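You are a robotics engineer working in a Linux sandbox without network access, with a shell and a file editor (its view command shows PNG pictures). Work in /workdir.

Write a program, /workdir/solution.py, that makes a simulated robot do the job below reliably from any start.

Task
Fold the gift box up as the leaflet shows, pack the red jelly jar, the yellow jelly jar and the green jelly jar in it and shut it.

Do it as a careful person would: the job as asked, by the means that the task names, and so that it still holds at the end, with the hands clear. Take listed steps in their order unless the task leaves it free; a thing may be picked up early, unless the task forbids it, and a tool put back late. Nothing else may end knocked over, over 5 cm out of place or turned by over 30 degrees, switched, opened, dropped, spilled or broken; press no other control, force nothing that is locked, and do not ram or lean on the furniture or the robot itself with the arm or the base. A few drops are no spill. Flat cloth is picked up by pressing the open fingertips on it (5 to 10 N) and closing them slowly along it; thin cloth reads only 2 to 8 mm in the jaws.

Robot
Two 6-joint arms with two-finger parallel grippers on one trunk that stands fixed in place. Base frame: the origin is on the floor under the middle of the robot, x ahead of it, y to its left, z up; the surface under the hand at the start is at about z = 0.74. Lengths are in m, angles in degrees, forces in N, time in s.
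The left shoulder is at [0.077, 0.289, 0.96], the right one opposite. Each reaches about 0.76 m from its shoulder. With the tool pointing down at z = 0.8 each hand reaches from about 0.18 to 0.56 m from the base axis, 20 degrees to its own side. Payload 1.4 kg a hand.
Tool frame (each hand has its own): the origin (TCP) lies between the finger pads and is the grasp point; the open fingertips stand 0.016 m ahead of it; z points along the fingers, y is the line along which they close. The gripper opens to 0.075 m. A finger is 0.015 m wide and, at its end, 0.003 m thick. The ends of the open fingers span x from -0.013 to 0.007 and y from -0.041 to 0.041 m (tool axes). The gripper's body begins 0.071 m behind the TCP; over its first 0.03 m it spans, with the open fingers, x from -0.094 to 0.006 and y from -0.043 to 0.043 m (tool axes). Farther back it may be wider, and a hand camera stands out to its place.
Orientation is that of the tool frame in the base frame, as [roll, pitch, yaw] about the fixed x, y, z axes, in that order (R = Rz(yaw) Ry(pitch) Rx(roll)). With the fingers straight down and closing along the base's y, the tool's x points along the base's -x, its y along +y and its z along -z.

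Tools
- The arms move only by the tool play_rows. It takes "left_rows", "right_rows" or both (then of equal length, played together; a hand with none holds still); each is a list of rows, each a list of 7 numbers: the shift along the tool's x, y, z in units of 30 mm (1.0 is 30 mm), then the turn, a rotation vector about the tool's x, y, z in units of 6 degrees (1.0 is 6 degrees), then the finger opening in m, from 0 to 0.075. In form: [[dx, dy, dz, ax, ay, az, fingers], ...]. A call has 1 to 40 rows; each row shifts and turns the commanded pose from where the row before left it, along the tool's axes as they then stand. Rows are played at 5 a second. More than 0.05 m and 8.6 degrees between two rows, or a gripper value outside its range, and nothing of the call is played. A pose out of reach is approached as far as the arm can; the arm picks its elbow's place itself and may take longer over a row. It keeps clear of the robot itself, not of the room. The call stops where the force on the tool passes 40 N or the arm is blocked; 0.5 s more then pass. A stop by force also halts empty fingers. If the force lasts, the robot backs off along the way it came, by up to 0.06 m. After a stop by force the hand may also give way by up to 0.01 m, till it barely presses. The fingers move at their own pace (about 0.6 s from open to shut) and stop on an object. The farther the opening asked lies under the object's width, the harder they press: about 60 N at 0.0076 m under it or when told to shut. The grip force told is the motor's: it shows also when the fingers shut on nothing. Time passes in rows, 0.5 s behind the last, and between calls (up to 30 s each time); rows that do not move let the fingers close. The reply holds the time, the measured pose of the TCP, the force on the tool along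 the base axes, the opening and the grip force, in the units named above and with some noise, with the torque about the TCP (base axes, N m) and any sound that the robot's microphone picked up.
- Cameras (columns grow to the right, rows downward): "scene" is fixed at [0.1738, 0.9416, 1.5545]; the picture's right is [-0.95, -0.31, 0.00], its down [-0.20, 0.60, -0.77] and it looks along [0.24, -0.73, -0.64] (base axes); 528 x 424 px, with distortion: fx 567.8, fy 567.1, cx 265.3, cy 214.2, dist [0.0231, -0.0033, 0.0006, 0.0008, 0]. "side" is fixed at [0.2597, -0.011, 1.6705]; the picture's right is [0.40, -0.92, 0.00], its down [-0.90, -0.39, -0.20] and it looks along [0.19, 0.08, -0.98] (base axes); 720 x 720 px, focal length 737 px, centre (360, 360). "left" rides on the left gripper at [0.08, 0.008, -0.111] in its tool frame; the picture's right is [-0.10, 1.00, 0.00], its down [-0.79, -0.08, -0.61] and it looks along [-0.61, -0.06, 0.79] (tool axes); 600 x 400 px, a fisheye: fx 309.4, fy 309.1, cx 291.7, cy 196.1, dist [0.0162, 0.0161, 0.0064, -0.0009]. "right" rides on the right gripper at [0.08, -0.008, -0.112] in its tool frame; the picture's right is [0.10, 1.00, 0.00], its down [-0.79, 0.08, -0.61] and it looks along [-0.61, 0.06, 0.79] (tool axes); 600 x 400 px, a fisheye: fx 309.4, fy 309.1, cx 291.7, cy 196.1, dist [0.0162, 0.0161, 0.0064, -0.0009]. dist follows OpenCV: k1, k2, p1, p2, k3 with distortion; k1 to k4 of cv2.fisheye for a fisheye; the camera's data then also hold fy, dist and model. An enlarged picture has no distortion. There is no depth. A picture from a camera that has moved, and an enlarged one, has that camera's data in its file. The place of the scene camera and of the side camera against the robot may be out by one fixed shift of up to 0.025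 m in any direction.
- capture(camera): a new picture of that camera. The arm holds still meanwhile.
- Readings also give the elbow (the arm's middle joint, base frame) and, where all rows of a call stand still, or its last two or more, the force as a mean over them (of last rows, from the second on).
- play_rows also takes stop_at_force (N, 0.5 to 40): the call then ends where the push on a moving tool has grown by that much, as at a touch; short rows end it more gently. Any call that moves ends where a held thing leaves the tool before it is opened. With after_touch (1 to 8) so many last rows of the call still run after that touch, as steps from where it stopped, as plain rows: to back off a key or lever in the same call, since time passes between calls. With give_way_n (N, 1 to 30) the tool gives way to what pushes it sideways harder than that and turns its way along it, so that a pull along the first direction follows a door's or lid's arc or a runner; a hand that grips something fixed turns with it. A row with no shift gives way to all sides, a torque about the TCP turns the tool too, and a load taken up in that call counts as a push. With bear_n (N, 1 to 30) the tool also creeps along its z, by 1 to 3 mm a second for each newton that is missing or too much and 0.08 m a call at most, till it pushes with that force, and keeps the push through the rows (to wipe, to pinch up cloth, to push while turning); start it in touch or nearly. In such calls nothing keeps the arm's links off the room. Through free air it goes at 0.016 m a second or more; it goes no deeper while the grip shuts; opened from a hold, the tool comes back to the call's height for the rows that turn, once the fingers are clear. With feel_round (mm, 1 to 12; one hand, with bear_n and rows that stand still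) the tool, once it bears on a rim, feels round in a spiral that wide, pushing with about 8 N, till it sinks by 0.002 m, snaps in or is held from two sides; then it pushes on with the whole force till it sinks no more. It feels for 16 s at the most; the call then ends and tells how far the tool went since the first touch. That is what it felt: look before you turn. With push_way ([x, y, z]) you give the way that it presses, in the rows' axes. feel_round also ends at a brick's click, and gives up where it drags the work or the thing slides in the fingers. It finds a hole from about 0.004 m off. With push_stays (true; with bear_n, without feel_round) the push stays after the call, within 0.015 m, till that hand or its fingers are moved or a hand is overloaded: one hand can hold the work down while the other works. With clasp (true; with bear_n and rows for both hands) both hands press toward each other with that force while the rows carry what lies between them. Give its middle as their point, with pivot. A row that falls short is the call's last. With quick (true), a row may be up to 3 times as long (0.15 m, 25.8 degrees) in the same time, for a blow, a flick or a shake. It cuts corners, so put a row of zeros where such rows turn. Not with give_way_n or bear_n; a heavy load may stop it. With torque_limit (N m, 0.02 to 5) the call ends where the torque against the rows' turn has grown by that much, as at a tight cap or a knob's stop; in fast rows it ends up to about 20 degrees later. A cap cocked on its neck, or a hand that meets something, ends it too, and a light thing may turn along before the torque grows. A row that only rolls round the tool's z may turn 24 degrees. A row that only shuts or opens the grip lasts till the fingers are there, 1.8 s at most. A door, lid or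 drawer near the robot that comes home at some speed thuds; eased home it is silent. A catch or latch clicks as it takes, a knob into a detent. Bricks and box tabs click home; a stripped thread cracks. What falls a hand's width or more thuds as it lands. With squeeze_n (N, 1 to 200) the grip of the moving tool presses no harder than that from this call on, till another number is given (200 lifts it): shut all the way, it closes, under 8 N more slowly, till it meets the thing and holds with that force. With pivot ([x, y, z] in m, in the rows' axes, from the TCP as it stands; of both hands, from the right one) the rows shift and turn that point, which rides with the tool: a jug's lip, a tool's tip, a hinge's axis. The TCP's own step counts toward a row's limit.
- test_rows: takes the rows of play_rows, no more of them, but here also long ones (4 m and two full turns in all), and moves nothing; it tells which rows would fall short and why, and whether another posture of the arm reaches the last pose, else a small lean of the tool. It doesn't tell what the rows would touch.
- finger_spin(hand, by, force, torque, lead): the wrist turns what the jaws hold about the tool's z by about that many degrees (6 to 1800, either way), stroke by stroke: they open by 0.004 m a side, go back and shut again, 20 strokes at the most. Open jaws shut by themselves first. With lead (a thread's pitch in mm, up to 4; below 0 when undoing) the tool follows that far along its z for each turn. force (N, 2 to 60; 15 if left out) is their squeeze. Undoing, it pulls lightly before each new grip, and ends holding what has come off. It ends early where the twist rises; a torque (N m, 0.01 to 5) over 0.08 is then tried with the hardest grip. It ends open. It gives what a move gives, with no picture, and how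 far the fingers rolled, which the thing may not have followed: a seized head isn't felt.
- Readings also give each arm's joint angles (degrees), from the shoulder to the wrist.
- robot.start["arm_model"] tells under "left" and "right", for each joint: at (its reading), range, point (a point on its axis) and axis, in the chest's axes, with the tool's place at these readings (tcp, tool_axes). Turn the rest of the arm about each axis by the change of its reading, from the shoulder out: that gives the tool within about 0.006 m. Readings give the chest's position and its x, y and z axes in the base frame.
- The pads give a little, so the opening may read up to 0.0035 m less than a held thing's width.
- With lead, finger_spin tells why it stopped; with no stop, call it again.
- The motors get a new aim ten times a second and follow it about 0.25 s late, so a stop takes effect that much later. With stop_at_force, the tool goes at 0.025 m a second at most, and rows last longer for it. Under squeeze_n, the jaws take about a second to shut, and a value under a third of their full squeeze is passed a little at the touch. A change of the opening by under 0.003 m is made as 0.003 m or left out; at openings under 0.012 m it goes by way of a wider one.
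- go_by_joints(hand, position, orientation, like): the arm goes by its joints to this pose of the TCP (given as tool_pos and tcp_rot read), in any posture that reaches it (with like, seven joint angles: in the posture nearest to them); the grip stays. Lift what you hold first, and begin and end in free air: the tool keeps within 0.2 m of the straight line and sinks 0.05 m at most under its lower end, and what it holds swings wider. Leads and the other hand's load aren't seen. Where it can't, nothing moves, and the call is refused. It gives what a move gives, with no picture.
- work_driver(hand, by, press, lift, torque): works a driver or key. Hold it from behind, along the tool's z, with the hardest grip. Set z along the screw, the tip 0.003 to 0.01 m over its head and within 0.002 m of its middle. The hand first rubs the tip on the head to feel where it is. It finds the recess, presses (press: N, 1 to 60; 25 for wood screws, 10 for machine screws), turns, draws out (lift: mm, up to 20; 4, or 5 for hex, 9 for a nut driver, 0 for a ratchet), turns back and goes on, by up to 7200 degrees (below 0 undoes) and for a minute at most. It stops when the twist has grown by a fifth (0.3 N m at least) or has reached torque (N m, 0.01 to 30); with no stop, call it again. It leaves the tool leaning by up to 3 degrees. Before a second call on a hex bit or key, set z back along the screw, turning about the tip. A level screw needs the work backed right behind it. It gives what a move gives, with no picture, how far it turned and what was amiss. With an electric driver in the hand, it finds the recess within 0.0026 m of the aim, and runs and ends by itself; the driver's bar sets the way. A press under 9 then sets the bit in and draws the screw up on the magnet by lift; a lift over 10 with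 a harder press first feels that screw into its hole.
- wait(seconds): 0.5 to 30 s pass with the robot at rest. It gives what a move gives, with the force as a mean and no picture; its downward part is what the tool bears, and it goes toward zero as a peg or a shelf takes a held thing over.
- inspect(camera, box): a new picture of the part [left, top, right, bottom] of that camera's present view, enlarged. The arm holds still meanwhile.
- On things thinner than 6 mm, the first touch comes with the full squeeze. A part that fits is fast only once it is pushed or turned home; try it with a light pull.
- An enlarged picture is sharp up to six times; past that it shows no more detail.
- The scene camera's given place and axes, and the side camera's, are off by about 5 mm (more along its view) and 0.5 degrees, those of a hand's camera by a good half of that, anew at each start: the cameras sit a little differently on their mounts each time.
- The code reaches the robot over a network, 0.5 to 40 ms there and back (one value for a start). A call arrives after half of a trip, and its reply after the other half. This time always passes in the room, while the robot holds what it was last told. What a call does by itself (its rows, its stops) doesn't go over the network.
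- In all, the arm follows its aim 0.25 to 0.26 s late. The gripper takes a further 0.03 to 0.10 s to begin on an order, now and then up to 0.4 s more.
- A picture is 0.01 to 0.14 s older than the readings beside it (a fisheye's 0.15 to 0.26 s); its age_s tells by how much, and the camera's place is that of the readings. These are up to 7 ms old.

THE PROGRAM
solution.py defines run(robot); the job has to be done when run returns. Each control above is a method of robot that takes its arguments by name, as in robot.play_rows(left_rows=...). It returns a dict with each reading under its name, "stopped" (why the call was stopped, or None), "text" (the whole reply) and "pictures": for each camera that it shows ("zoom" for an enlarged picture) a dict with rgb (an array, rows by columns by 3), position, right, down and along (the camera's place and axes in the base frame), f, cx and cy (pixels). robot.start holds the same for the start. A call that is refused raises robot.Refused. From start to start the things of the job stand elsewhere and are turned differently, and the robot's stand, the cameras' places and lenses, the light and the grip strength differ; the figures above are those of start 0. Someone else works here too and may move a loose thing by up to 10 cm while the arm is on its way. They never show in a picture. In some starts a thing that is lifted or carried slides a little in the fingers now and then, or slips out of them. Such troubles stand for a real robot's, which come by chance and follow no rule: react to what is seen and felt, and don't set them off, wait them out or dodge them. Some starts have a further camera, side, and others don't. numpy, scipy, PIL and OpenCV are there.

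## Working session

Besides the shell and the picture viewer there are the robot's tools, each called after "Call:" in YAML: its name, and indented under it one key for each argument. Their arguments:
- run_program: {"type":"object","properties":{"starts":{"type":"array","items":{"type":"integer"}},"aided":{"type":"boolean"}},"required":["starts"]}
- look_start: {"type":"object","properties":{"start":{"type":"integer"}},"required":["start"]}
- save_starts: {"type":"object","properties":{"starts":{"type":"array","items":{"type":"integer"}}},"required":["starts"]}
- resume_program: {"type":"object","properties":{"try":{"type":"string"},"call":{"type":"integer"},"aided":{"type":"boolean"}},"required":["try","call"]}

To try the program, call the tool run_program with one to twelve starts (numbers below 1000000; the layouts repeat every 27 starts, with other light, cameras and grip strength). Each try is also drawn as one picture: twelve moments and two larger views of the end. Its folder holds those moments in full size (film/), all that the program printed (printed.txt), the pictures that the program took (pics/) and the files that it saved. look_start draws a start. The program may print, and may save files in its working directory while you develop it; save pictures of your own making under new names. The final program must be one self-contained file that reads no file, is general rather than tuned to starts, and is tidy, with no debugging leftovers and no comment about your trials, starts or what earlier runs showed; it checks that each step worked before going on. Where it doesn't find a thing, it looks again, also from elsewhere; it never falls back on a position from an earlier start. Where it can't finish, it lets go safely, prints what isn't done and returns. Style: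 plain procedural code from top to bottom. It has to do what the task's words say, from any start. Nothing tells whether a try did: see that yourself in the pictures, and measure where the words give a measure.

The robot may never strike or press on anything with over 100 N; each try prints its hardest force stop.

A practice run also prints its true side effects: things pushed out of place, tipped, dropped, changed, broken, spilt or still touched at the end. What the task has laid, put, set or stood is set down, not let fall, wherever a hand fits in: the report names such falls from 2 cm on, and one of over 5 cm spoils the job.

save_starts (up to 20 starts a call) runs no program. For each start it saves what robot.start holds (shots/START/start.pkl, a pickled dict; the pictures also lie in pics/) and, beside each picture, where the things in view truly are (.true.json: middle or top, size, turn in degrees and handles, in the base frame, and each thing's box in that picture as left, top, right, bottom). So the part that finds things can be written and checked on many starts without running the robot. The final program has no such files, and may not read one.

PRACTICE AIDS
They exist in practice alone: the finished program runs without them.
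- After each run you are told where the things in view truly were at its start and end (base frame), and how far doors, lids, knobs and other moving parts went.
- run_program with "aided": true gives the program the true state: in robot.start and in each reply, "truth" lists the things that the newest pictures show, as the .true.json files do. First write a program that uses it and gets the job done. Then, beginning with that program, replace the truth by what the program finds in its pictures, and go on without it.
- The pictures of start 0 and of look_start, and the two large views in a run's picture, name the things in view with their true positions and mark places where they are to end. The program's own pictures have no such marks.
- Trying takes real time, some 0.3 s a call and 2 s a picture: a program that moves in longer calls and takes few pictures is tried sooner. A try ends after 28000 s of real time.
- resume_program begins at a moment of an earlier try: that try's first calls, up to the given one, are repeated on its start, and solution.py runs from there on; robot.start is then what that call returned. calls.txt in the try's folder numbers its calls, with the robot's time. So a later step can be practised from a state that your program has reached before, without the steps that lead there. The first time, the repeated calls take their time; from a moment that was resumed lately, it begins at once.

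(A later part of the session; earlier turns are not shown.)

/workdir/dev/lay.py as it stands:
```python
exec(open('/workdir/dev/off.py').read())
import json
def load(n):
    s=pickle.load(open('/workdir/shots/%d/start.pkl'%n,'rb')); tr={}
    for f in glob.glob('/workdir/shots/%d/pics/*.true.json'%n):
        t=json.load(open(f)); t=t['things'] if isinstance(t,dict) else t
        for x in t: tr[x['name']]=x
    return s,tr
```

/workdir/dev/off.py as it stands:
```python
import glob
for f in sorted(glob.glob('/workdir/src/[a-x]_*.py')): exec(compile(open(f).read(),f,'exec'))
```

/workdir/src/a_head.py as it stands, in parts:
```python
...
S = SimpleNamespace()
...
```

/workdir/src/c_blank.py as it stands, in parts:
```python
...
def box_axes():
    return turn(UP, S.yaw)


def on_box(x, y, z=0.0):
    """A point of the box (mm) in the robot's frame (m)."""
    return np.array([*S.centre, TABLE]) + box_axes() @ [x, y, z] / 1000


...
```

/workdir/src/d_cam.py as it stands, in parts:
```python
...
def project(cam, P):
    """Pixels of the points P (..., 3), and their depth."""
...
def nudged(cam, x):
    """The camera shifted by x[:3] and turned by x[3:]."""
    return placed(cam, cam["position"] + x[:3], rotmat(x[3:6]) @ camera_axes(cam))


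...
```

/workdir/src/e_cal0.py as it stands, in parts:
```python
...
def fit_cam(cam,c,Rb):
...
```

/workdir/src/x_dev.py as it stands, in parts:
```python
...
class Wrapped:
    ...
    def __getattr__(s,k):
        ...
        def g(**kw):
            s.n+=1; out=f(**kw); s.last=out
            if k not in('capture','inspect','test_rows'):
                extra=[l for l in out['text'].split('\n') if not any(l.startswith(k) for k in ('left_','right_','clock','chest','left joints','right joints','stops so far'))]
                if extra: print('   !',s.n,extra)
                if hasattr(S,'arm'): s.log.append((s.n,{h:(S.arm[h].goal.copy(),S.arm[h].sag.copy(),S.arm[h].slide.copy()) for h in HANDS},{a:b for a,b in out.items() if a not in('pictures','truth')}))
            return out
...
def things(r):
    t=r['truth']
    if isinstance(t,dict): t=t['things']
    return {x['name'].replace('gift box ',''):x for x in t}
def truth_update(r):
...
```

View /tmp/s.jpg

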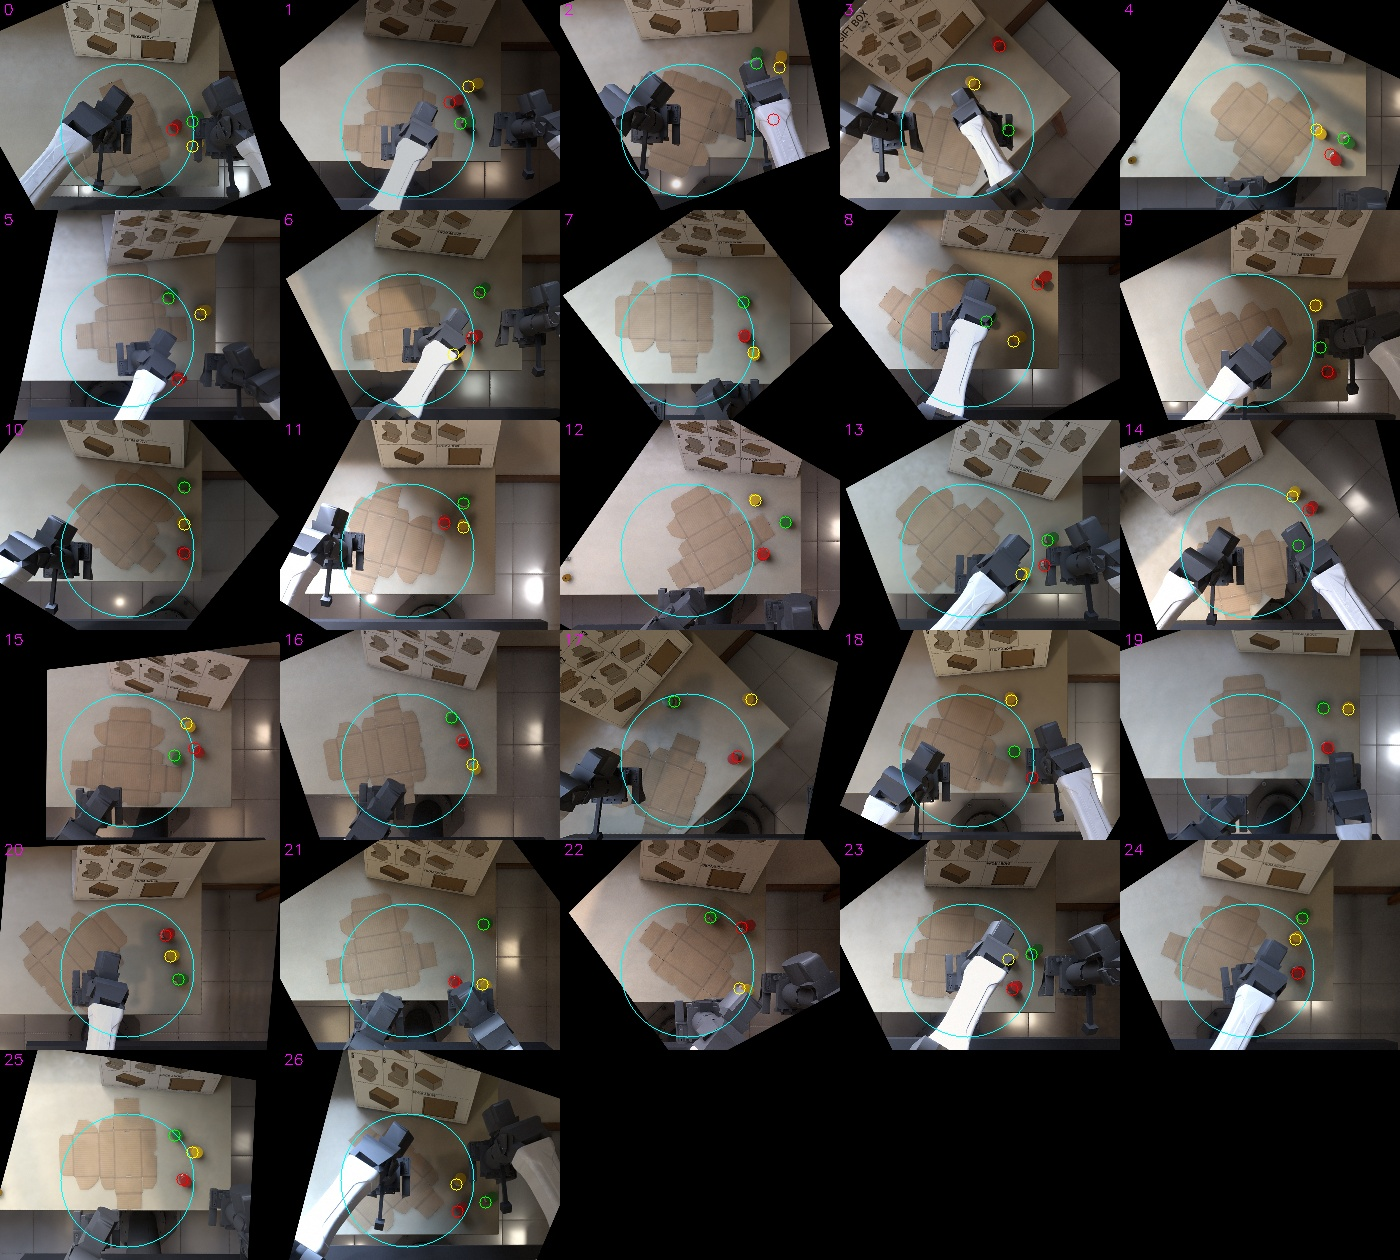

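```bash
cd /workdir; cat > /tmp/a.py <<'EOF'
exec(open('/workdir/dev/lay.py').read())
ims=[]
for n in (13,10,0,11,17,3,14,20,21):
    s,tr=load(n); c=s['pictures']['scene']; b=tr['gift box']
    S.centre=np.array(b['centre'][:2]); S.yaw=b['yaw']
    x,*_=fit_cam(c,on_box(0,0),box_axes()); c=nudged(c,x)
    im=(255*(c['rgb'][...,::-1]/np.percentile(c['rgb'],99)).clip(0,1)**0.8).astype(np.uint8); im=cv2.resize(im,None,fx=1.5,fy=1.5,interpolation=cv2.INTER_CUBIC)
    for X in (0.3,0.4,0.5,0.6,0.7):
        for Y in (-0.3,-0.2,-0.1,0,0.1,0.2,0.3):
            u=project(c,np.array([X,Y,0.74]))[0]*1.5; cv2.circle(im,tuple(int(a) for a in u),2,(255,0,0) if Y else (0,0,255),-1)
    u=(project(c,np.array([0.55,0,0.76]))[0]*1.5).astype(int); im=cv2.copyMakeBorder(im,300,300,300,300,0)[u[1]+300-175:u[1]+300+175,u[0]+300-233:u[0]+300+233]
    cv2.putText(im,str(n),(3,14),0,0.5,(255,0,255)); ims.append(im)
cv2.imwrite('/tmp/s.jpg',np.vstack([np.hstack(ims[i:i+3]) for i in range(0,9,3)]))
EOF
python3 /tmp/a.py
```

```text
(no output)
```

View /tmp/s.jpg

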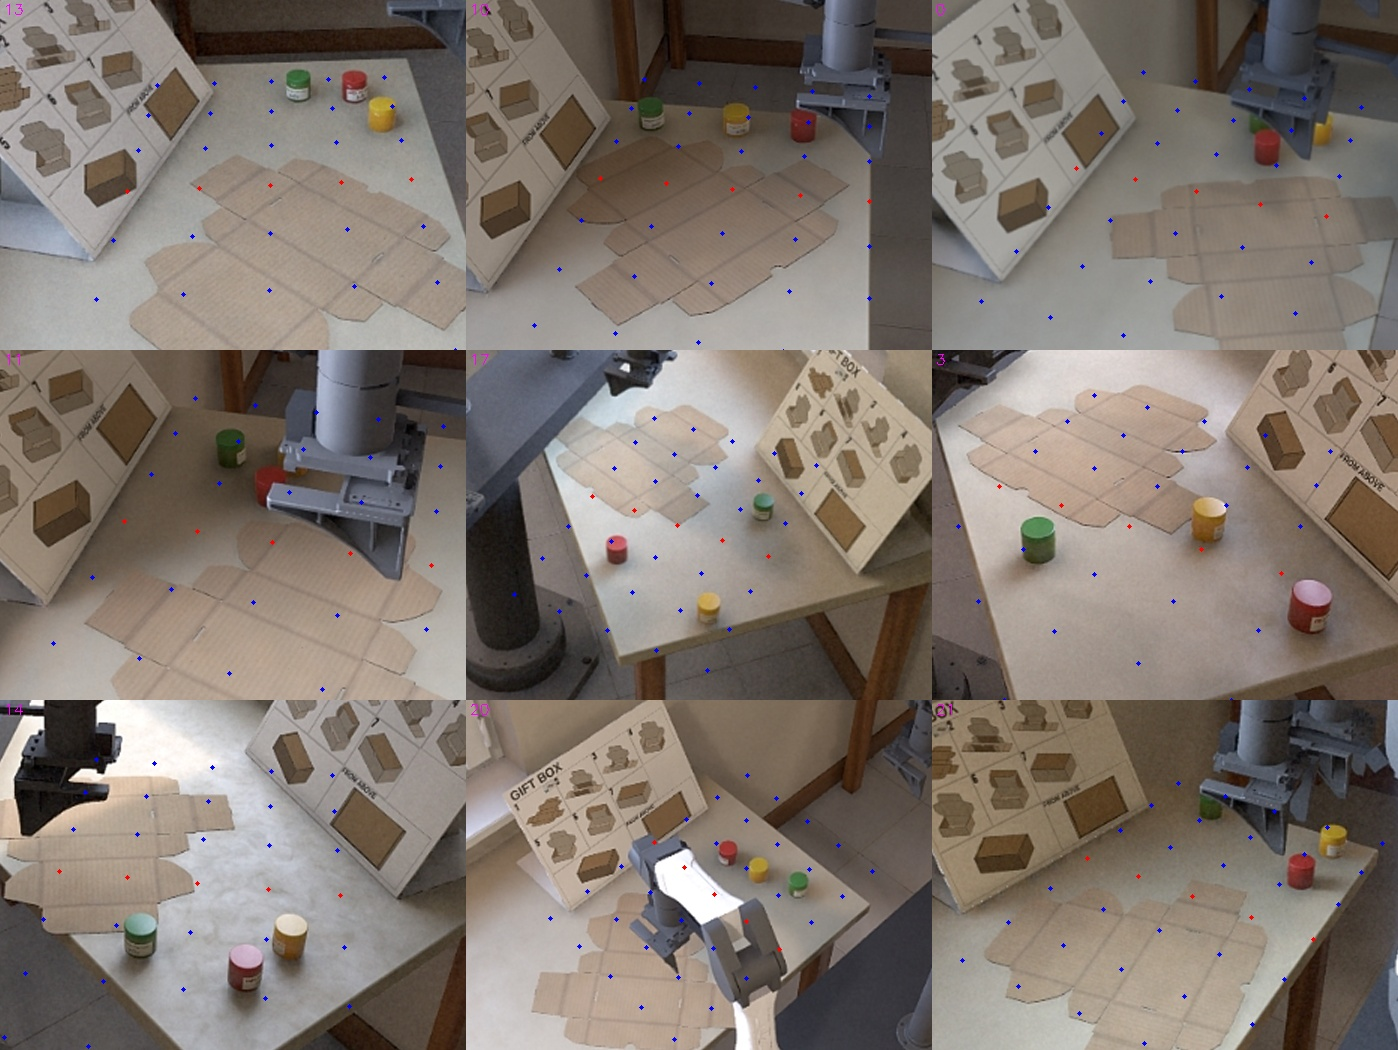

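```bash
cd /workdir; ls runs; for r in 030 031 032; do echo == $r; cut -c1-200 runs/${r}_*/printed.txt | grep -v "^>> tuck\|STAGE" | head -24; done; cat runs/025*/printed.txt | cut -c1-200 | tail -34; sed -n 1,40p dev/geo.py
```

```text
003_start3
005_start7
006_start7
007_start19
008_start7
009_start19
010_start19
011_start20
012_start20
013_start19
014_start19
015_start1
016_start1
017_start1
018_start19
019_start19
020_start19
021_start19
022_start19
023_start19
024_start19
024_start5
024_start7
025_start19
026_start19
027_start19
028_start19
029_start19
030_start19
031_start19
032_start19
033_start19
034_start19
035_start19
036_start19
037_start19
038_start19
039_start19
040_start19
041_start19
042_start19
043_start19
044_start19
045_start19
046_start19
047_start19
048_start19
049_start19
050_start19
051_start19
052_start19
053_start19
054_start19
== 030
resumed 025_start19_cal 70_271_390_992_269_-395_995 70_272_390_992_269_-395_995
>> slid  | c [411.9  38.7] yaw -84.9 
>> slid  | c [377.8   1.9] yaw -40.1 
>> slid  | c [385.1  -2.6] yaw -18.3 
>> slid  | c [398.9   0.8] yaw -8.0 
>> slid  | c [406.4   0.5] yaw -5.3 
>> slid  | c [411.1   0.7] yaw -3.6 
   pressed l box [-21.2 201.8  -0.1] err [-7.9 -5.6 15.4] [-2.4  2.2  0.5] F [ 2.2 -0.9 27.3] M [-0.28, 0.02, -0.01] open 0.0695
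   closed l box [-23.  199.9  -0.1] err [-9.8 -7.4 15.4] [-2.6  2.3  0.3] F [ 1.1 -0.1 25.7] M [-0.36, 0.0, 0.02] open 0.0598
   rolled l box [-22.6 206.6  -1.6] err [-15.8  33.2  30.2] [ 9.4  5.4 -4.3] F [ 2.7 -1.5 20.9] M [-0.27, -0.02, 0.03] open 0.0469
>> rolled tuck=15 | c [410.6   1.2] yaw -3.7 
Traceback (most recent call last):
  File "solution.py", line 656, in run
    crimp('left',on_box(-40,-51,CARD),-y,0.0573,45); T('front',1,(0,-60,10),0.12,'side')
    ~~~~~^^^^^^^^^^^^^^^^^^^^^^^^^^^^^^^^^^^^^^^^^^
  File "solution.py", line 530, in crimp
    hover({hand: (place, R, inner)}, gap)
    ~~~~~^^^^^^^^^^^^^^^^^^^^^^^^^^^^^^^^
  File "solution.py", line 226, in hover
    play({h: [aim(h, p + height * UP, R, gap, point=point)] for h, (p, R, point) in targets.items()}, step=0.04)
== 031
resumed 025_start19_cal 70_271_390_992_269_-395_995 70_272_390_992_269_-395_995
   lag {'left': array([-4.1,  0.6, -0. ])} {'left': array([ 3.4, -2.1,  6.7])}
   lag {'left': array([ 1.1, -0.8, -0. ])} {'left': array([ 3.5, -0.8,  6.6])}
>> slid  | c [405.6  66.5] yaw -86.4 
   lag {'left': array([-3.5,  4.2,  0. ]), 'right': array([-3.8, -4.6, -0. ])} {'left': array([ 3.5,  0.5, 10.1]), 'right': array([-3.2, -3.4,  2.9])}
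   lag {'left': array([-0.5,  3.2, -0. ]), 'right': array([-5.7, -3.8, -0. ])} {'left': array([ 2.2, -0.5,  4.4]), 'right': array([0.1, 1.2, 3.9])}
   lag {'left': array([ 0.8,  1.7, -0. ]), 'right': array([-5.5, -4.6, -0. ])} {'left': array([ 3.2, -2.3,  5.5]), 'right': array([3.7, 1.8, 2.5])}
>> slid  | c [374.  45.] yaw -43.3 
   lag {'left': array([-0.3,  3.8, -0. ]), 'right': array([-12.7,  -3.1,  -0. ])} {'left': array([ 3.2, -0.9,  3.8]), 'right': array([-1.4, -0.7,  0.4])}
   lag {'left': array([ 1.4,  2.4, -0. ]), 'right': array([-1.7, -2.4,  0. ])} {'left': array([ 1. , -1. ,  6.5]), 'right': array([1.9, 1.6, 0.3])}
   lag {'left': array([ 2.6,  0.2, -0. ]), 'right': array([-0.6, -0.5,  0. ])} {'left': array([ 0.4, -2.5,  3.3]), 'right': array([ 1.3,  1.1, -0.6])}
>> slid  | c [314.9  49.8] yaw -40.7 
   ! 95 ['left hand out of reach, approached as far as the arm can: row 3 (row 3: the arm would meet the other arm; short by 0.016 m and 0.0 degrees)']
Traceback (most recent call last):
  File "solution.py", line 660, in run
    slide_once(np.array([0.42,0.085]),0); T('slid')
    ~~~~~~~~~~^^^^^^^^^^^^^^^^^^^^^^^^^^
  File "solution.py", line 524, in slide_once
    drag({"left" if start[1] + shift[1] / 2 > 0 else "right": np.linspace(start, start + shift, 8)})
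    ~~~~^^^^^^^^^^^^^^^^^^^^^^^^^^^^^^^^^^^^^^^^^^^^^^^^^^^^^^^^^^^^^^^^^^^^^^^^^^^^^^^^^^^^^^^^^^^^
== 032
resumed 025_start19_cal 70_271_390_992_269_-395_995 70_272_390_992_269_-395_995
   lag {'left': array([-4.3,  1.5, -0. ])} {'left': array([ 5.3, -2.4, 12.9])}
   lag {'left': array([-1.3,  0.7,  0. ])} {'left': array([ 5.7, -2.1, 12.1])}
>> slid  | c [407.   66.1] yaw -85.4 
   lag {'left': array([-6.8,  2.7, -0. ]), 'right': array([-5.8, -4.1, -0. ])} {'left': array([ 6.4,  2.5, 13.6]), 'right': array([-1.6, -2.1,  7.4])}
   lag {'left': array([-4.1,  4.4, -0. ]), 'right': array([-6.9, -5.1, -0. ])} {'left': array([6. , 1.3, 9.6]), 'right': array([-2.9, -2.4,  8.4])}
   lag {'left': array([ 2.3,  5.4, -0. ]), 'right': array([-7.4, -5.9, -0. ])} {'left': array([ 6.1, -1.7,  7.2]), 'right': array([0.1, 1.6, 7. ])}
>> slid  | c [394.9  38.7] yaw -36.1 
   lag {'left': array([-1.8, -1.7, -0. ]), 'right': array([18.3,  0.8, -0. ])} {'left': array([7.2, 2.7, 8.4]), 'right': array([-9.1, -2.8, 20.9])}
   lag {'left': array([1.1, 1.2, 0. ]), 'right': array([ 7.1, -0.9, -0. ])} {'left': array([4.1, 2.1, 8.7]), 'right': array([-10.4,  -2.1,  21. ])}
   lag {'left': array([ 1.1,  0.9, -0. ]), 'right': array([ 7. , -1.1, -0. ])} {'left': array([3.7, 1.7, 6.5]), 'right': array([-10.6,  -1. ,  21. ])}
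>> slid  | c [438.5  61. ] yaw -3.1 
   lag {'left': array([-2.3, -2.2, -0. ]), 'right': array([-7.7, -4.6, -0. ])} {'left': array([2.8, 5.1, 8.3]), 'right': array([-0.7,  5. , 18.3])}
   lag {'left': array([ 0.5,  1.5, -0. ]), 'right': array([-6.9, -1.8, -0. ])} {'left': array([2.7, 3.2, 9.2]), 'right': array([ 2.6,  4.9, 15.1])}
   lag {'left': array([ 1.3,  2.5, -0. ]), 'right': array([-5.5, -0.7, -0. ])} {'left': array([3. , 2.3, 8.6]), 'right': array([ 3.3,  4.2, 14.6])}
>> slid  | c [430.1  36.9] yaw 0.6 
   pressed l box [-22.9 200.9  -0.2] err [-8.5 -8.1 15.4] [-2.3  2.1  0.5] F [ 0.4  0.9 26.9] M [-0.56, -0.02, -0.01] open 0.0695
   closed l box [-23.6 200.   -0.4] err [-9.2 -8.9 15.2] [-2.5  2.   0.4] F [ 1.6  0.5 26.3] M [-0.5, 0.0, -0.01] open 0.0591
   rolled l box [-22.7 205.    0.4] err [-14.8  22.8  24.8] [ 7.5  4.3 -3.6] F [ 2.4 -1.  21.5] M [-0.44, 0.04, 0.07] open 0.0527
>> rolled tuck=37 | c [429.4  39.2] yaw 0.6 
   pressed l box [-51.8 -43.1   2.2] err [-9.9  1.5 23.1] [-0.1  3.5 -0.6] F [ 1.1  2.6 26.6] M [-0.05, -0.24, -0.02] open 0.0747
   closed l box [-51.9 -42.2   2.4] err [-10.1   2.3  23.2] [ 0.1  3.  -0.4] F [-0.1  0.3 27.7] M [0.37, -0.12, -0.01] open 0.066
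   rolled l box [-48.6 -48.1   0.6] err [  9.4 -33.9  26.3] [-9.8  0.7 -0.1] F [ 0.1 -2.6 19.3] M [0.32, -0.03, -0.02] open 0.0577
>> rolled front=36 tuck=14 | c [428.  32.] yaw 0.8 
left [ 0.536  0.014 -0.151 -3.267  1.404  0.972] [-14.612   1.489  -0.688] [0.116 0.413 4.711] [-0.146 -0.223 -0.014]
right [-3.8 -6.  -0.7] [ 2.87 -2.52  0.8 ] 173 0.16 0.07
right [1.4 1.9 0.9] [ 0.29  0.07 -0.23] 152 0.13 0.58
right [ 2.2 -1.3 -0.5] [ 0.25  0.1  -0.33] 160 0.13 0.71
right [-1.9 -0.7 -0.7] [-0.23 -0.31  0.07] 149 0.2 0.75
right [ 0.5 -2.  -1.1] [ 0.06  0.14 -0.09] 148 0.18 0.75
right [-0.6 -0.9 -1.4] [ 0.08 -0.06 -0.03] 144 0.16 0.71
right [0.3 0.9 0.1] [ 0.04  0.03 -0.15] 167 0.15 0.68
right [-0.9  0.9  1.4] [-0.71 -0.23  0.01] 109 0.08 0.71
right [-1.   1.2  0.8] [-0.39 -0.    0.05] 192 0.15 0.73
right [-1.  -0.3 -0.5] [-0.2  -0.3   0.25] 170 0.13 0.76
right [ 0.4 -0.9 -1.6] [-0.13 -0.28 -0.18] 140 0.15 0.76
right [-0.   0.7  0.6] [-0.35  0.2   0.01] 179 0.14 0.75
right [-1.5 -1.2 -1.1] [-0.11 -0.16  0.13] 140 0.15 0.74
right [ 2.6 -1.9  1.7] [0.11 0.26 0.14] 127 0.21 0.75
right [-0.769  0.139 -0.212 -3.439 -1.881 -1.039] [-12.795  -1.639  -0.346] [ 2.088 -2.008 -5.942] [0.114 0.049 0.01 ]
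== STAGE cal try 025_start19 call 62 clock 70.3
Traceback (most recent call last):
  File "solution.py", line 540, in run
    move(h,P+UP*0.06,R,0.0); learn_sag(h); move(h,P+UP*0.006,step=0.015); st(h,'above'); learn_sag(h)
    ~~~~^^^^^^^^^^^^^^^^^^^
  File "solution.py", line 204, in move
    return play({hand: line(hand, place, R, gap, push, point)}, **options)
                       ~~~~^^^^^^^^^^^^^^^^^^^^^^^^^^^^^^^^^^
  File "solution.py", line 199, in line
    return [aim(hand, p0 + (place - p0) * t, R0 @ rotmat(swing * t), gap, push, point)
            ~~~^^^^^^^^^^^^^^^^^^^^^^^^^^^^^^^^^^^^^^^^^^^^^^^^^^^^^^^^^^^^^^^^^^^^^^^
  File "solution.py", line 133, in aim
    raise Trouble("the %s hand cannot reach %s" % (hand, np.round(place, 3)))
<run_path>.Trouble: the left hand cannot reach [0.478 0.036 0.802]

# ---------------------------------------------------------------- the blank (mm; x along the walls, y toward the lid)
EAR = [(88.5, 53), (131.4, 53), (135.4, 56.6), (135.4, 91), (110.5, 105.5), (88.5, 107)]
WING = [(82.6, 110.8), (91, 111.8), (99.3, 115.2), (107.6, 120.8), (115.7, 128.4), (124, 139.7),
        (132.4, 152), (132.4, 185.3), (82.6, 203)]
TUCK = [(79.3, 208.7), (79.3, 239), (77.3, 248.5), (73, 254), (66.7, 258.3), (58, 260.2)]
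# name: (parent, a point of the crease, its axis, outline)
PANELS = {
    "base": (None, None, None, [(-90.8, -51), (90.8, -51), (90.8, 51), (-90.8, 51)]),
    "front": ("base", (0, -51), (-1, 0), [(-88.8, -108.3), (88.8, -108.3), (88.8, -51), (-88.8, -51)]),
    "back": ("base", (0, 51), (1, 0), [(-88.8, 51), (88.8, 51), (88.8, 109.1), (-88.8, 109.1)]),
    "lid": ("back", (0, 109.1), (1, 0), [(-83, 109.1), (83, 109.1), (83, 208.7), (-83, 208.7)]),
    "tuck": ("lid", (0, 208.7), (1, 0), TUCK + [(-x, y) for x, y in TUCK[::-1]]),
}
for s, n in ((1, "R"), (-1, "L")):
    for name, parent, x0, outline in (
            ("fear", "front", 88.5, [(x, -y) for x, y in EAR]), ("bear", "back", 88.5, EAR),
            ("wing", "lid", 82.6, WING),
            ("outer", "base", 90.8, [(90.8, -51.8), (148.8, -51.8), (148.8, 51.8), (90.8, 51.8)]),
            ("top", "outer" + n, 148.8, [(148.8, -48.6), (153.7, -48.4), (153.7, 48.4), (148.8, 48.6)]),
            ("inner", "top" + n, 153.7, [(153.7, -48.4), (210.3, -45.5), (210.3, 45.5), (153.7, 48.4)])):
        PANELS[name + n] = (parent, (s * x0, 0), (0, -s), [(s * x, y) for x, y in outline])
MID = 0.8


def frames(angles):
    """For each panel (R, t): where a point (x, y, height over the mid-plane) of the flat blank goes."""
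    out = {}
    for name, (parent, point, axis, _) in PANELS.items():
        if parent is None:
            out[name] = np.eye(3), np.array([0, 0, MID])
            continue
        R, t = out[parent]
        Q = rodrigues(np.array([*axis, 0.0]), np.radians(angles.get(name, 0)))
        p = np.array([*point, 0.0])
        out[name] = R @ Q, t + R @ (p - Q @ p)
    return out


def fill(outline, step=5.0):
```

```bash
cd /workdir; grep -h ">>" runs/037*/printed.txt runs/038*/printed.txt runs/04[1-3]*/printed.txt runs/048*/printed.txt | cut -c1-150 | head -120; sed -n '/^def run/,$p' runs/048*/solution.py;  sed -n '/^def run/,$p' runs/045*/solution.py; sed -n '/^def run/,$p' runs/043*/solution.py
```

```text
>> held front=14 tuck=14 | c [429.9  39.1] yaw 1.2 
>> low front=14 back=83 tuck=16 | c [429.6  39.9] yaw 1.1 
>> 125 front=14 back=125 tuck=16 | c [429.7  40. ] yaw 1.2 
>> alone front=14 back=125 tuck=16 | c [430.  39.] yaw 1.2 
>> top front=14 back=147 outer-=-2 backE-=-8 backE+=-8 tuck=16 | c [431.   30.9] yaw 1.2 
>> top front=14 back=150 outer-=-2 backE-=-15 backE+=-15 tuck=16 | c [431.9  23.1] yaw 0.7 
>> top front=14 back=152 outer-=-2 backE-=-22 backE+=-22 tuck=16 | c [432.   17.1] yaw -0.0 
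>> 120 front=14 back=122 outer-=-2 backE-=-8 backE+=-8 tuck=16 | c [432.   16.9] yaw 0.3 
>> released front=14 back=84 outer-=-2 backE-=-8 backE+=-8 tuck=16 | c [432.1  15.8] yaw 0.1 
>> out front=14 back=84 outer-=-2 backE-=-8 backE+=-8 tuck=16 | c [432.  16.] yaw 0.0 
>> over front=14 back=84 outer-=-2 backE-=-8 backE+=-8 tuck=16 | c [432.1  15.8] yaw 0.1 
>> held front=14 back=78 backE-=-8 backE+=-8 tuck=16 | c [443.4  15.2] yaw -0.4 
>> under front=20 back=78 backE-=-8 backE+=-8 tuck=16 | c [443.4  15.7] yaw -0.4 
>> 75 front=74 back=78 backE-=-8 backE+=-8 tuck=16 | c [443.5  15.8] yaw -0.4 
>> 125 front=127 back=78 backE-=-8 backE+=-8 tuck=16 | c [443.5  15.8] yaw -0.4 
>> over front=14 back=84 outer-=-2 backE-=-8 backE+=-8 tuck=16 | c [432.   15.8] yaw 0.3 
>> held front=14 back=84 outer-=-2 backE-=-8 backE+=-8 tuck=16 | c [432.   15.8] yaw 0.2 
>> 125 front=124 back=83 outer-=-2 backE-=-8 backE+=-8 tuck=16 | c [432.  17.] yaw -0.0 
>> alone front=123 back=83 outer-=-2 backE-=-8 backE+=-8 tuck=16 | c [432.1  18. ] yaw -0.0 
>> top front=153 back=83 outer-=-2 frontE-=-16 frontE+=-16 backE-=-8 backE+=-8 tuck=16 | c [432.   19.1] yaw -0.2 
>> out front=82 back=82 outer-=-2 frontE-=-6 frontE+=-6 backE-=-8 backE+=-8 tuck=16 | c [432.   32.3] yaw -4.8 
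>> gripped front=89 back=80 outer-=-2 frontE-=-6 frontE+=-6 backE-=-8 backE+=-8 tuck=16 | c [432.3  28.6] yaw -5.1 
>> hold front=89 back=80 outer-=-2 frontE-=-6 frontE+=-6 backE-=-8 backE+=-8 tuck=16 | c [432.3  28.6] yaw -5.1 
>> O2 front=89 back=80 outer-=-2 frontE-=-6 frontE+=-6 backE-=-8 backE+=-8 tuck=16 | c [424.8  30.8] yaw -89.9 tilt 1
>> at front=90 back=81 frontE-=-6 frontE+=-6 backE-=-8 backE+=-16 tuck=16 | c [423.2  34. ] yaw -88.7 tilt 1
>> 90 front=89 back=86 frontE-=-6 frontE+=-6 backE-=-8 backE+=86 tuck=16 | c [427.   37.1] yaw -88.1 
>> top front=89 back=71 frontE-=-6 frontE+=-6 backE-=-8 backE+=162 tuck=16 | c [427.   36.8] yaw -88.1 
>> done front=89 back=71 frontE-=-6 frontE+=-6 backE-=-8 backE+=162 tuck=16 | c [426.9  36.4] yaw -88.5 
>> at front=89 back=71 frontE-=-6 frontE+=-2 backE-=-8 backE+=82 tuck=16 | c [426.3  36.1] yaw -88.6 
>> 90 front=89 back=71 frontE-=-6 frontE+=96 backE-=-8 backE+=82 tuck=16 | c [426.7  36.1] yaw -88.6 
>> top front=89 back=71 frontE-=-6 frontE+=166 backE-=-8 backE+=82 tuck=16 | c [426.  36.] yaw -88.8 
>> done front=89 back=71 frontE-=-6 frontE+=85 backE-=-8 backE+=82 tuck=16 | c [426.   35.7] yaw -88.9 
>> released front=82 back=71 frontE-=-6 frontE+=85 backE-=-8 backE+=82 tuck=16 | c [426.   35.7] yaw -88.8 
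>> gripped front=90 back=71 frontE-=-6 frontE+=85 backE-=-8 backE+=82 tuck=16 | c [421.9  35.7] yaw -89.6 
>> at front=90 back=71 frontE-=-6 frontE+=85 backE-=-13 backE+=82 tuck=16 | c [422.   34.3] yaw -90.0 
>> 90 front=90 back=71 frontE-=-6 frontE+=85 backE-=88 backE+=82 tuck=16 | c [423.6  32.5] yaw -90.9 
>> top front=90 back=67 frontE-=-6 frontE+=85 backE-=165 backE+=82 tuck=16 | c [423.8  33.1] yaw -90.9 
>> at front=90 back=81 frontE-=-6 frontE+=-6 backE-=-8 backE+=-16 tuck=16 | c [423.2  34. ] yaw -88.7 tilt 1
>> 90 front=89 back=85 frontE-=-6 frontE+=-6 backE-=-8 backE+=87 tuck=16 | c [427.3  37.1] yaw -87.9 
>> top front=89 back=71 frontE-=-6 frontE+=-6 backE-=-8 backE+=163 tuck=16 | c [427.1  36.6] yaw -88.2 
>> done front=89 back=71 frontE-=-6 frontE+=-6 backE-=-8 backE+=163 tuck=16 | c [427.   36.2] yaw -88.5 
>> at front=89 back=71 frontE-=-6 frontE+=-3 backE-=-8 backE+=82 tuck=16 | c [426.8  36. ] yaw -88.7 
>> 90 front=89 back=71 frontE-=-6 frontE+=97 backE-=-8 backE+=82 tuck=16 | c [427.  36.] yaw -88.6 
>> top front=89 back=71 frontE-=-6 frontE+=166 backE-=-8 backE+=82 tuck=16 | c [426.3  35.6] yaw -89.0 
>> done front=89 back=71 frontE-=-6 frontE+=85 backE-=-8 backE+=82 tuck=16 | c [426.3  35.4] yaw -89.1 
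>> released front=82 back=71 frontE-=-6 frontE+=85 backE-=-8 backE+=82 tuck=16 | c [426.3  35.5] yaw -89.0 
>> gripped front=90 back=71 frontE-=-6 frontE+=85 backE-=-8 backE+=82 tuck=16 | c [422.  35.] yaw -90.0 
>> at front=90 back=71 frontE-=-6 frontE+=85 backE-=-12 backE+=82 tuck=16 | c [422.2  33.5] yaw -90.6 
>> 90 front=90 back=71 frontE-=-6 frontE+=85 backE-=89 backE+=82 tuck=16 | c [424.8  31.9] yaw -91.3 
>> top front=90 back=67 frontE-=-6 frontE+=85 backE-=165 backE+=82 tuck=16 | c [425.  32.] yaw -91.2 
>> done front=90 back=67 frontE-=-6 frontE+=85 backE-=165 backE+=82 tuck=16 | c [424.   32.6] yaw -90.7 
>> at front=90 back=67 frontE-=-4 frontE+=85 backE-=84 backE+=82 tuck=16 | c [423.8  32.8] yaw -90.6 
>> 90 front=89 back=67 frontE-=92 frontE+=85 backE-=84 backE+=82 tuck=16 | c [426.   32.8] yaw -90.7 
>> top front=89 back=67 frontE-=162 frontE+=85 backE-=84 backE+=82 tuck=16 | c [424.7  33.5] yaw -90.2 
>> done front=89 back=67 frontE-=82 frontE+=85 backE-=84 backE+=82 tuck=16 | c [424.3  33.9] yaw -90.2 
>> pushed front=90 back=92 frontE-=82 frontE+=85 backE-=84 backE+=82 wing-=6 lid=3 tuck=16 | c [423.8  33.9] yaw -89.9 tilt 1
>> nudged front=89 back=85 frontE-=82 frontE+=85 backE-=84 backE+=82 tuck=16 | c [424.1  33.9] yaw -90.0 
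>> ears front=89 back=85 frontE-=82 frontE+=85 backE-=84 backE+=82 tuck=16 | c [424.1  33.9] yaw -90.0 
>> ears front=89 back=85 frontE-=82 frontE+=85 backE-=84 backE+=82 tuck=16 | c [424.1  33.9] yaw -90.0 
>> tilted front=89 back=84 frontE-=82 outer+=3 frontE+=85 backE-=84 backE+=82 tuck=16 | c [422.8  33.3] yaw -89.7 tilt 4
>> 8 front=90 back=83 outer-=6 frontE-=82 frontE+=85 top-=6 backE-=84 backE+=82 inner-=6 tuck=16 | c [420.7  29.3] yaw -89.0 
>> 90 front=89 back=83 outer-=86 frontE-=89 frontE+=85 top-=7 backE-=89 backE+=82 inner-=7 tuck=16 | c [421.2  31. ] yaw -89.0 
>> over50 front=90 back=83 outer-=90 frontE-=90 frontE+=85 top-=37 backE-=90 backE+=82 inner-=14 tuck=16 | c [420.9  30.9] yaw -88.8 
>> over90 front=90 back=83 outer-=86 frontE-=89 frontE+=85 top-=80 backE-=89 backE+=82 inner-=12 tuck=16 | c [421.   31.1] yaw -88.8 
>> over130 front=90 back=83 outer-=88 frontE-=89 frontE+=85 top-=77 backE-=89 backE+=82 inner-=58 tuck=16 | c [421.   31.1] yaw -88.8 
>> over170 front=89 back=83 outer-=89 frontE-=89 frontE+=85 top-=88 backE-=89 backE+=82 inner-=80 tuck=16 | c [420.8  33.1] yaw -88.7 
>> down front=89 back=83 outer-=89 frontE-=89 frontE+=85 top-=88 backE-=89 backE+=82 inner-=80 tuck=16 | c [420.8  33.1] yaw -88.7 
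>> clinched front=90 back=83 outer-=90 frontE-=90 frontE+=85 top-=72 backE-=90 backE+=82 inner-=108 tuck=16 | c [420.9  32.1] yaw -88.8 
>> rolled front=90 back=83 outer-=50 frontE-=87 frontE+=85 top-=47 backE-=84 backE+=82 inner-=59 tuck=16 | c [420.1  33. ] yaw -88.6 
>> clinched outer-=90 top-=73 backE-=90 inner-=108 | c [421.2  33.6] yaw -89.0 
>> down top-=87 inner-=93 | c [421.1  33.7] yaw -88.9 
>> rolled  | c [422.2  32.5] yaw -89.2 
>> released lid=-0 tuck=15 | c [417.3  33. ] yaw -91.2 
>> gripped back=88 | c [419.   30.4] yaw -91.3 
>> tilted  | c [418.8  33.7] yaw -91.3 tilt 3
>> 8 outer+=6 top+=6 inner+=6 | c [417.1  37.9] yaw -91.6 
>> 90 outer+=87 frontE+=89 | c [418.   37.7] yaw -91.2 
>> over50 outer+=90 top+=42 inner+=12 | c [418.   37.7] yaw -91.3 
>> over90 outer+=86 backE+=89 top+=86 inner+=11 | c [418.   37.6] yaw -91.3 
>> over130 outer+=89 top+=101 inner+=37 | c [418.   36.9] yaw -91.3 
>> over170 inner+=63 | c [418.4  35.3] yaw -91.6 
>> clinched front=89 outer+=90 top+=73 inner+=107 | c [418.7  35.3] yaw -91.5 
>> down top+=94 inner+=86 | c [418.6  35.1] yaw -91.6 
>> rolled top+=93 | c [418.4  35.2] yaw -91.6 
>> near back=89 lid=-3 tuck=13 | c [418.3  35.2] yaw -91.7 
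>> pushed back=85 lid=-39 tuck=11 | c [421.2  34.4] yaw -91.4 tilt 1
>> lid back back=89 lid=-17 | c [420.3  34.5] yaw -91.5 tilt 1
>> tray  | c [419.4  34.9] yaw -91.6 
>> tray  | c [419.4  34.9] yaw -91.6 
def run(robot):
    at=begin(robot)
    if at=='over':
        clinch('left')
        play({'left':[via('left',on_box(-170,-40,140),stance('left',0,38,0),0.03)]})
        release(); T('released')
        hold_front('left')
        roll_over('right'); clinch('right')
        mark('walls'); at='walls'
    if at=='walls':
        lid_back('right')
        play({'right':[via('right',on_box(170,-40,140),stance('right',0,38,0),0.03)]})
        release(); park(*HANDS); T('tray',1,(0,0,50),0.22,'side'); T('tray',1,(0,0,50),0.22,'scene')
        mark('tray')
    end()
def run(robot):
    at=begin(robot)
    if at=='ears':
        roll_over('left')
        mark('over'); at='over'
    if at=='over':
        hand='left'; e=-1; y=-24; R=box_axes()@lean(90,20,90)
        play({hand:[aim(hand,on_box(e*88,y,12),R,0.016)]},step=0.008); T('down')
        for F in (2,4,8):
            grip(hand,0,hold=8,squeeze_n=F); st(hand,'clinched'); T('clinched')
        for F in (5,10,20):
            play({hand:[aim(hand,on_box(e*88,y,12),R,0,-F*UP)]},step=0.004,hold=2); st(hand,'down'); T('down')
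        grip(hand,0,hold=8,squeeze_n=30); st(hand,'clinched'); T('clinched')
        play({hand:[aim(hand,on_box(e*88,y,12),R,0)]},step=0.004,hold=2)
        grip(hand,0.03,hold=3);  T('open'); move(hand,goal_pose(hand)[0]-0.08*R[:,2]); T('rolled',1,(e*90,0,50),0.12,'side')
    end()
def run(robot):
    at=begin(robot)
    if at=='O2':
        fold_ear('right','back'); fold_ear('right','front')
        release(); T('released')
        hold_front('right'); 
        fold_ear('left','back'); fold_ear('left','front')
        nudge_back('left'); T('ears',1,(0,0,50),0.22,'side'); T('ears',1,(0,0,50),0.22,'scene')
        mark('ears'); at='ears'
    if at=='ears':
        roll_over('left')
        mark('rollL')
    end()
```

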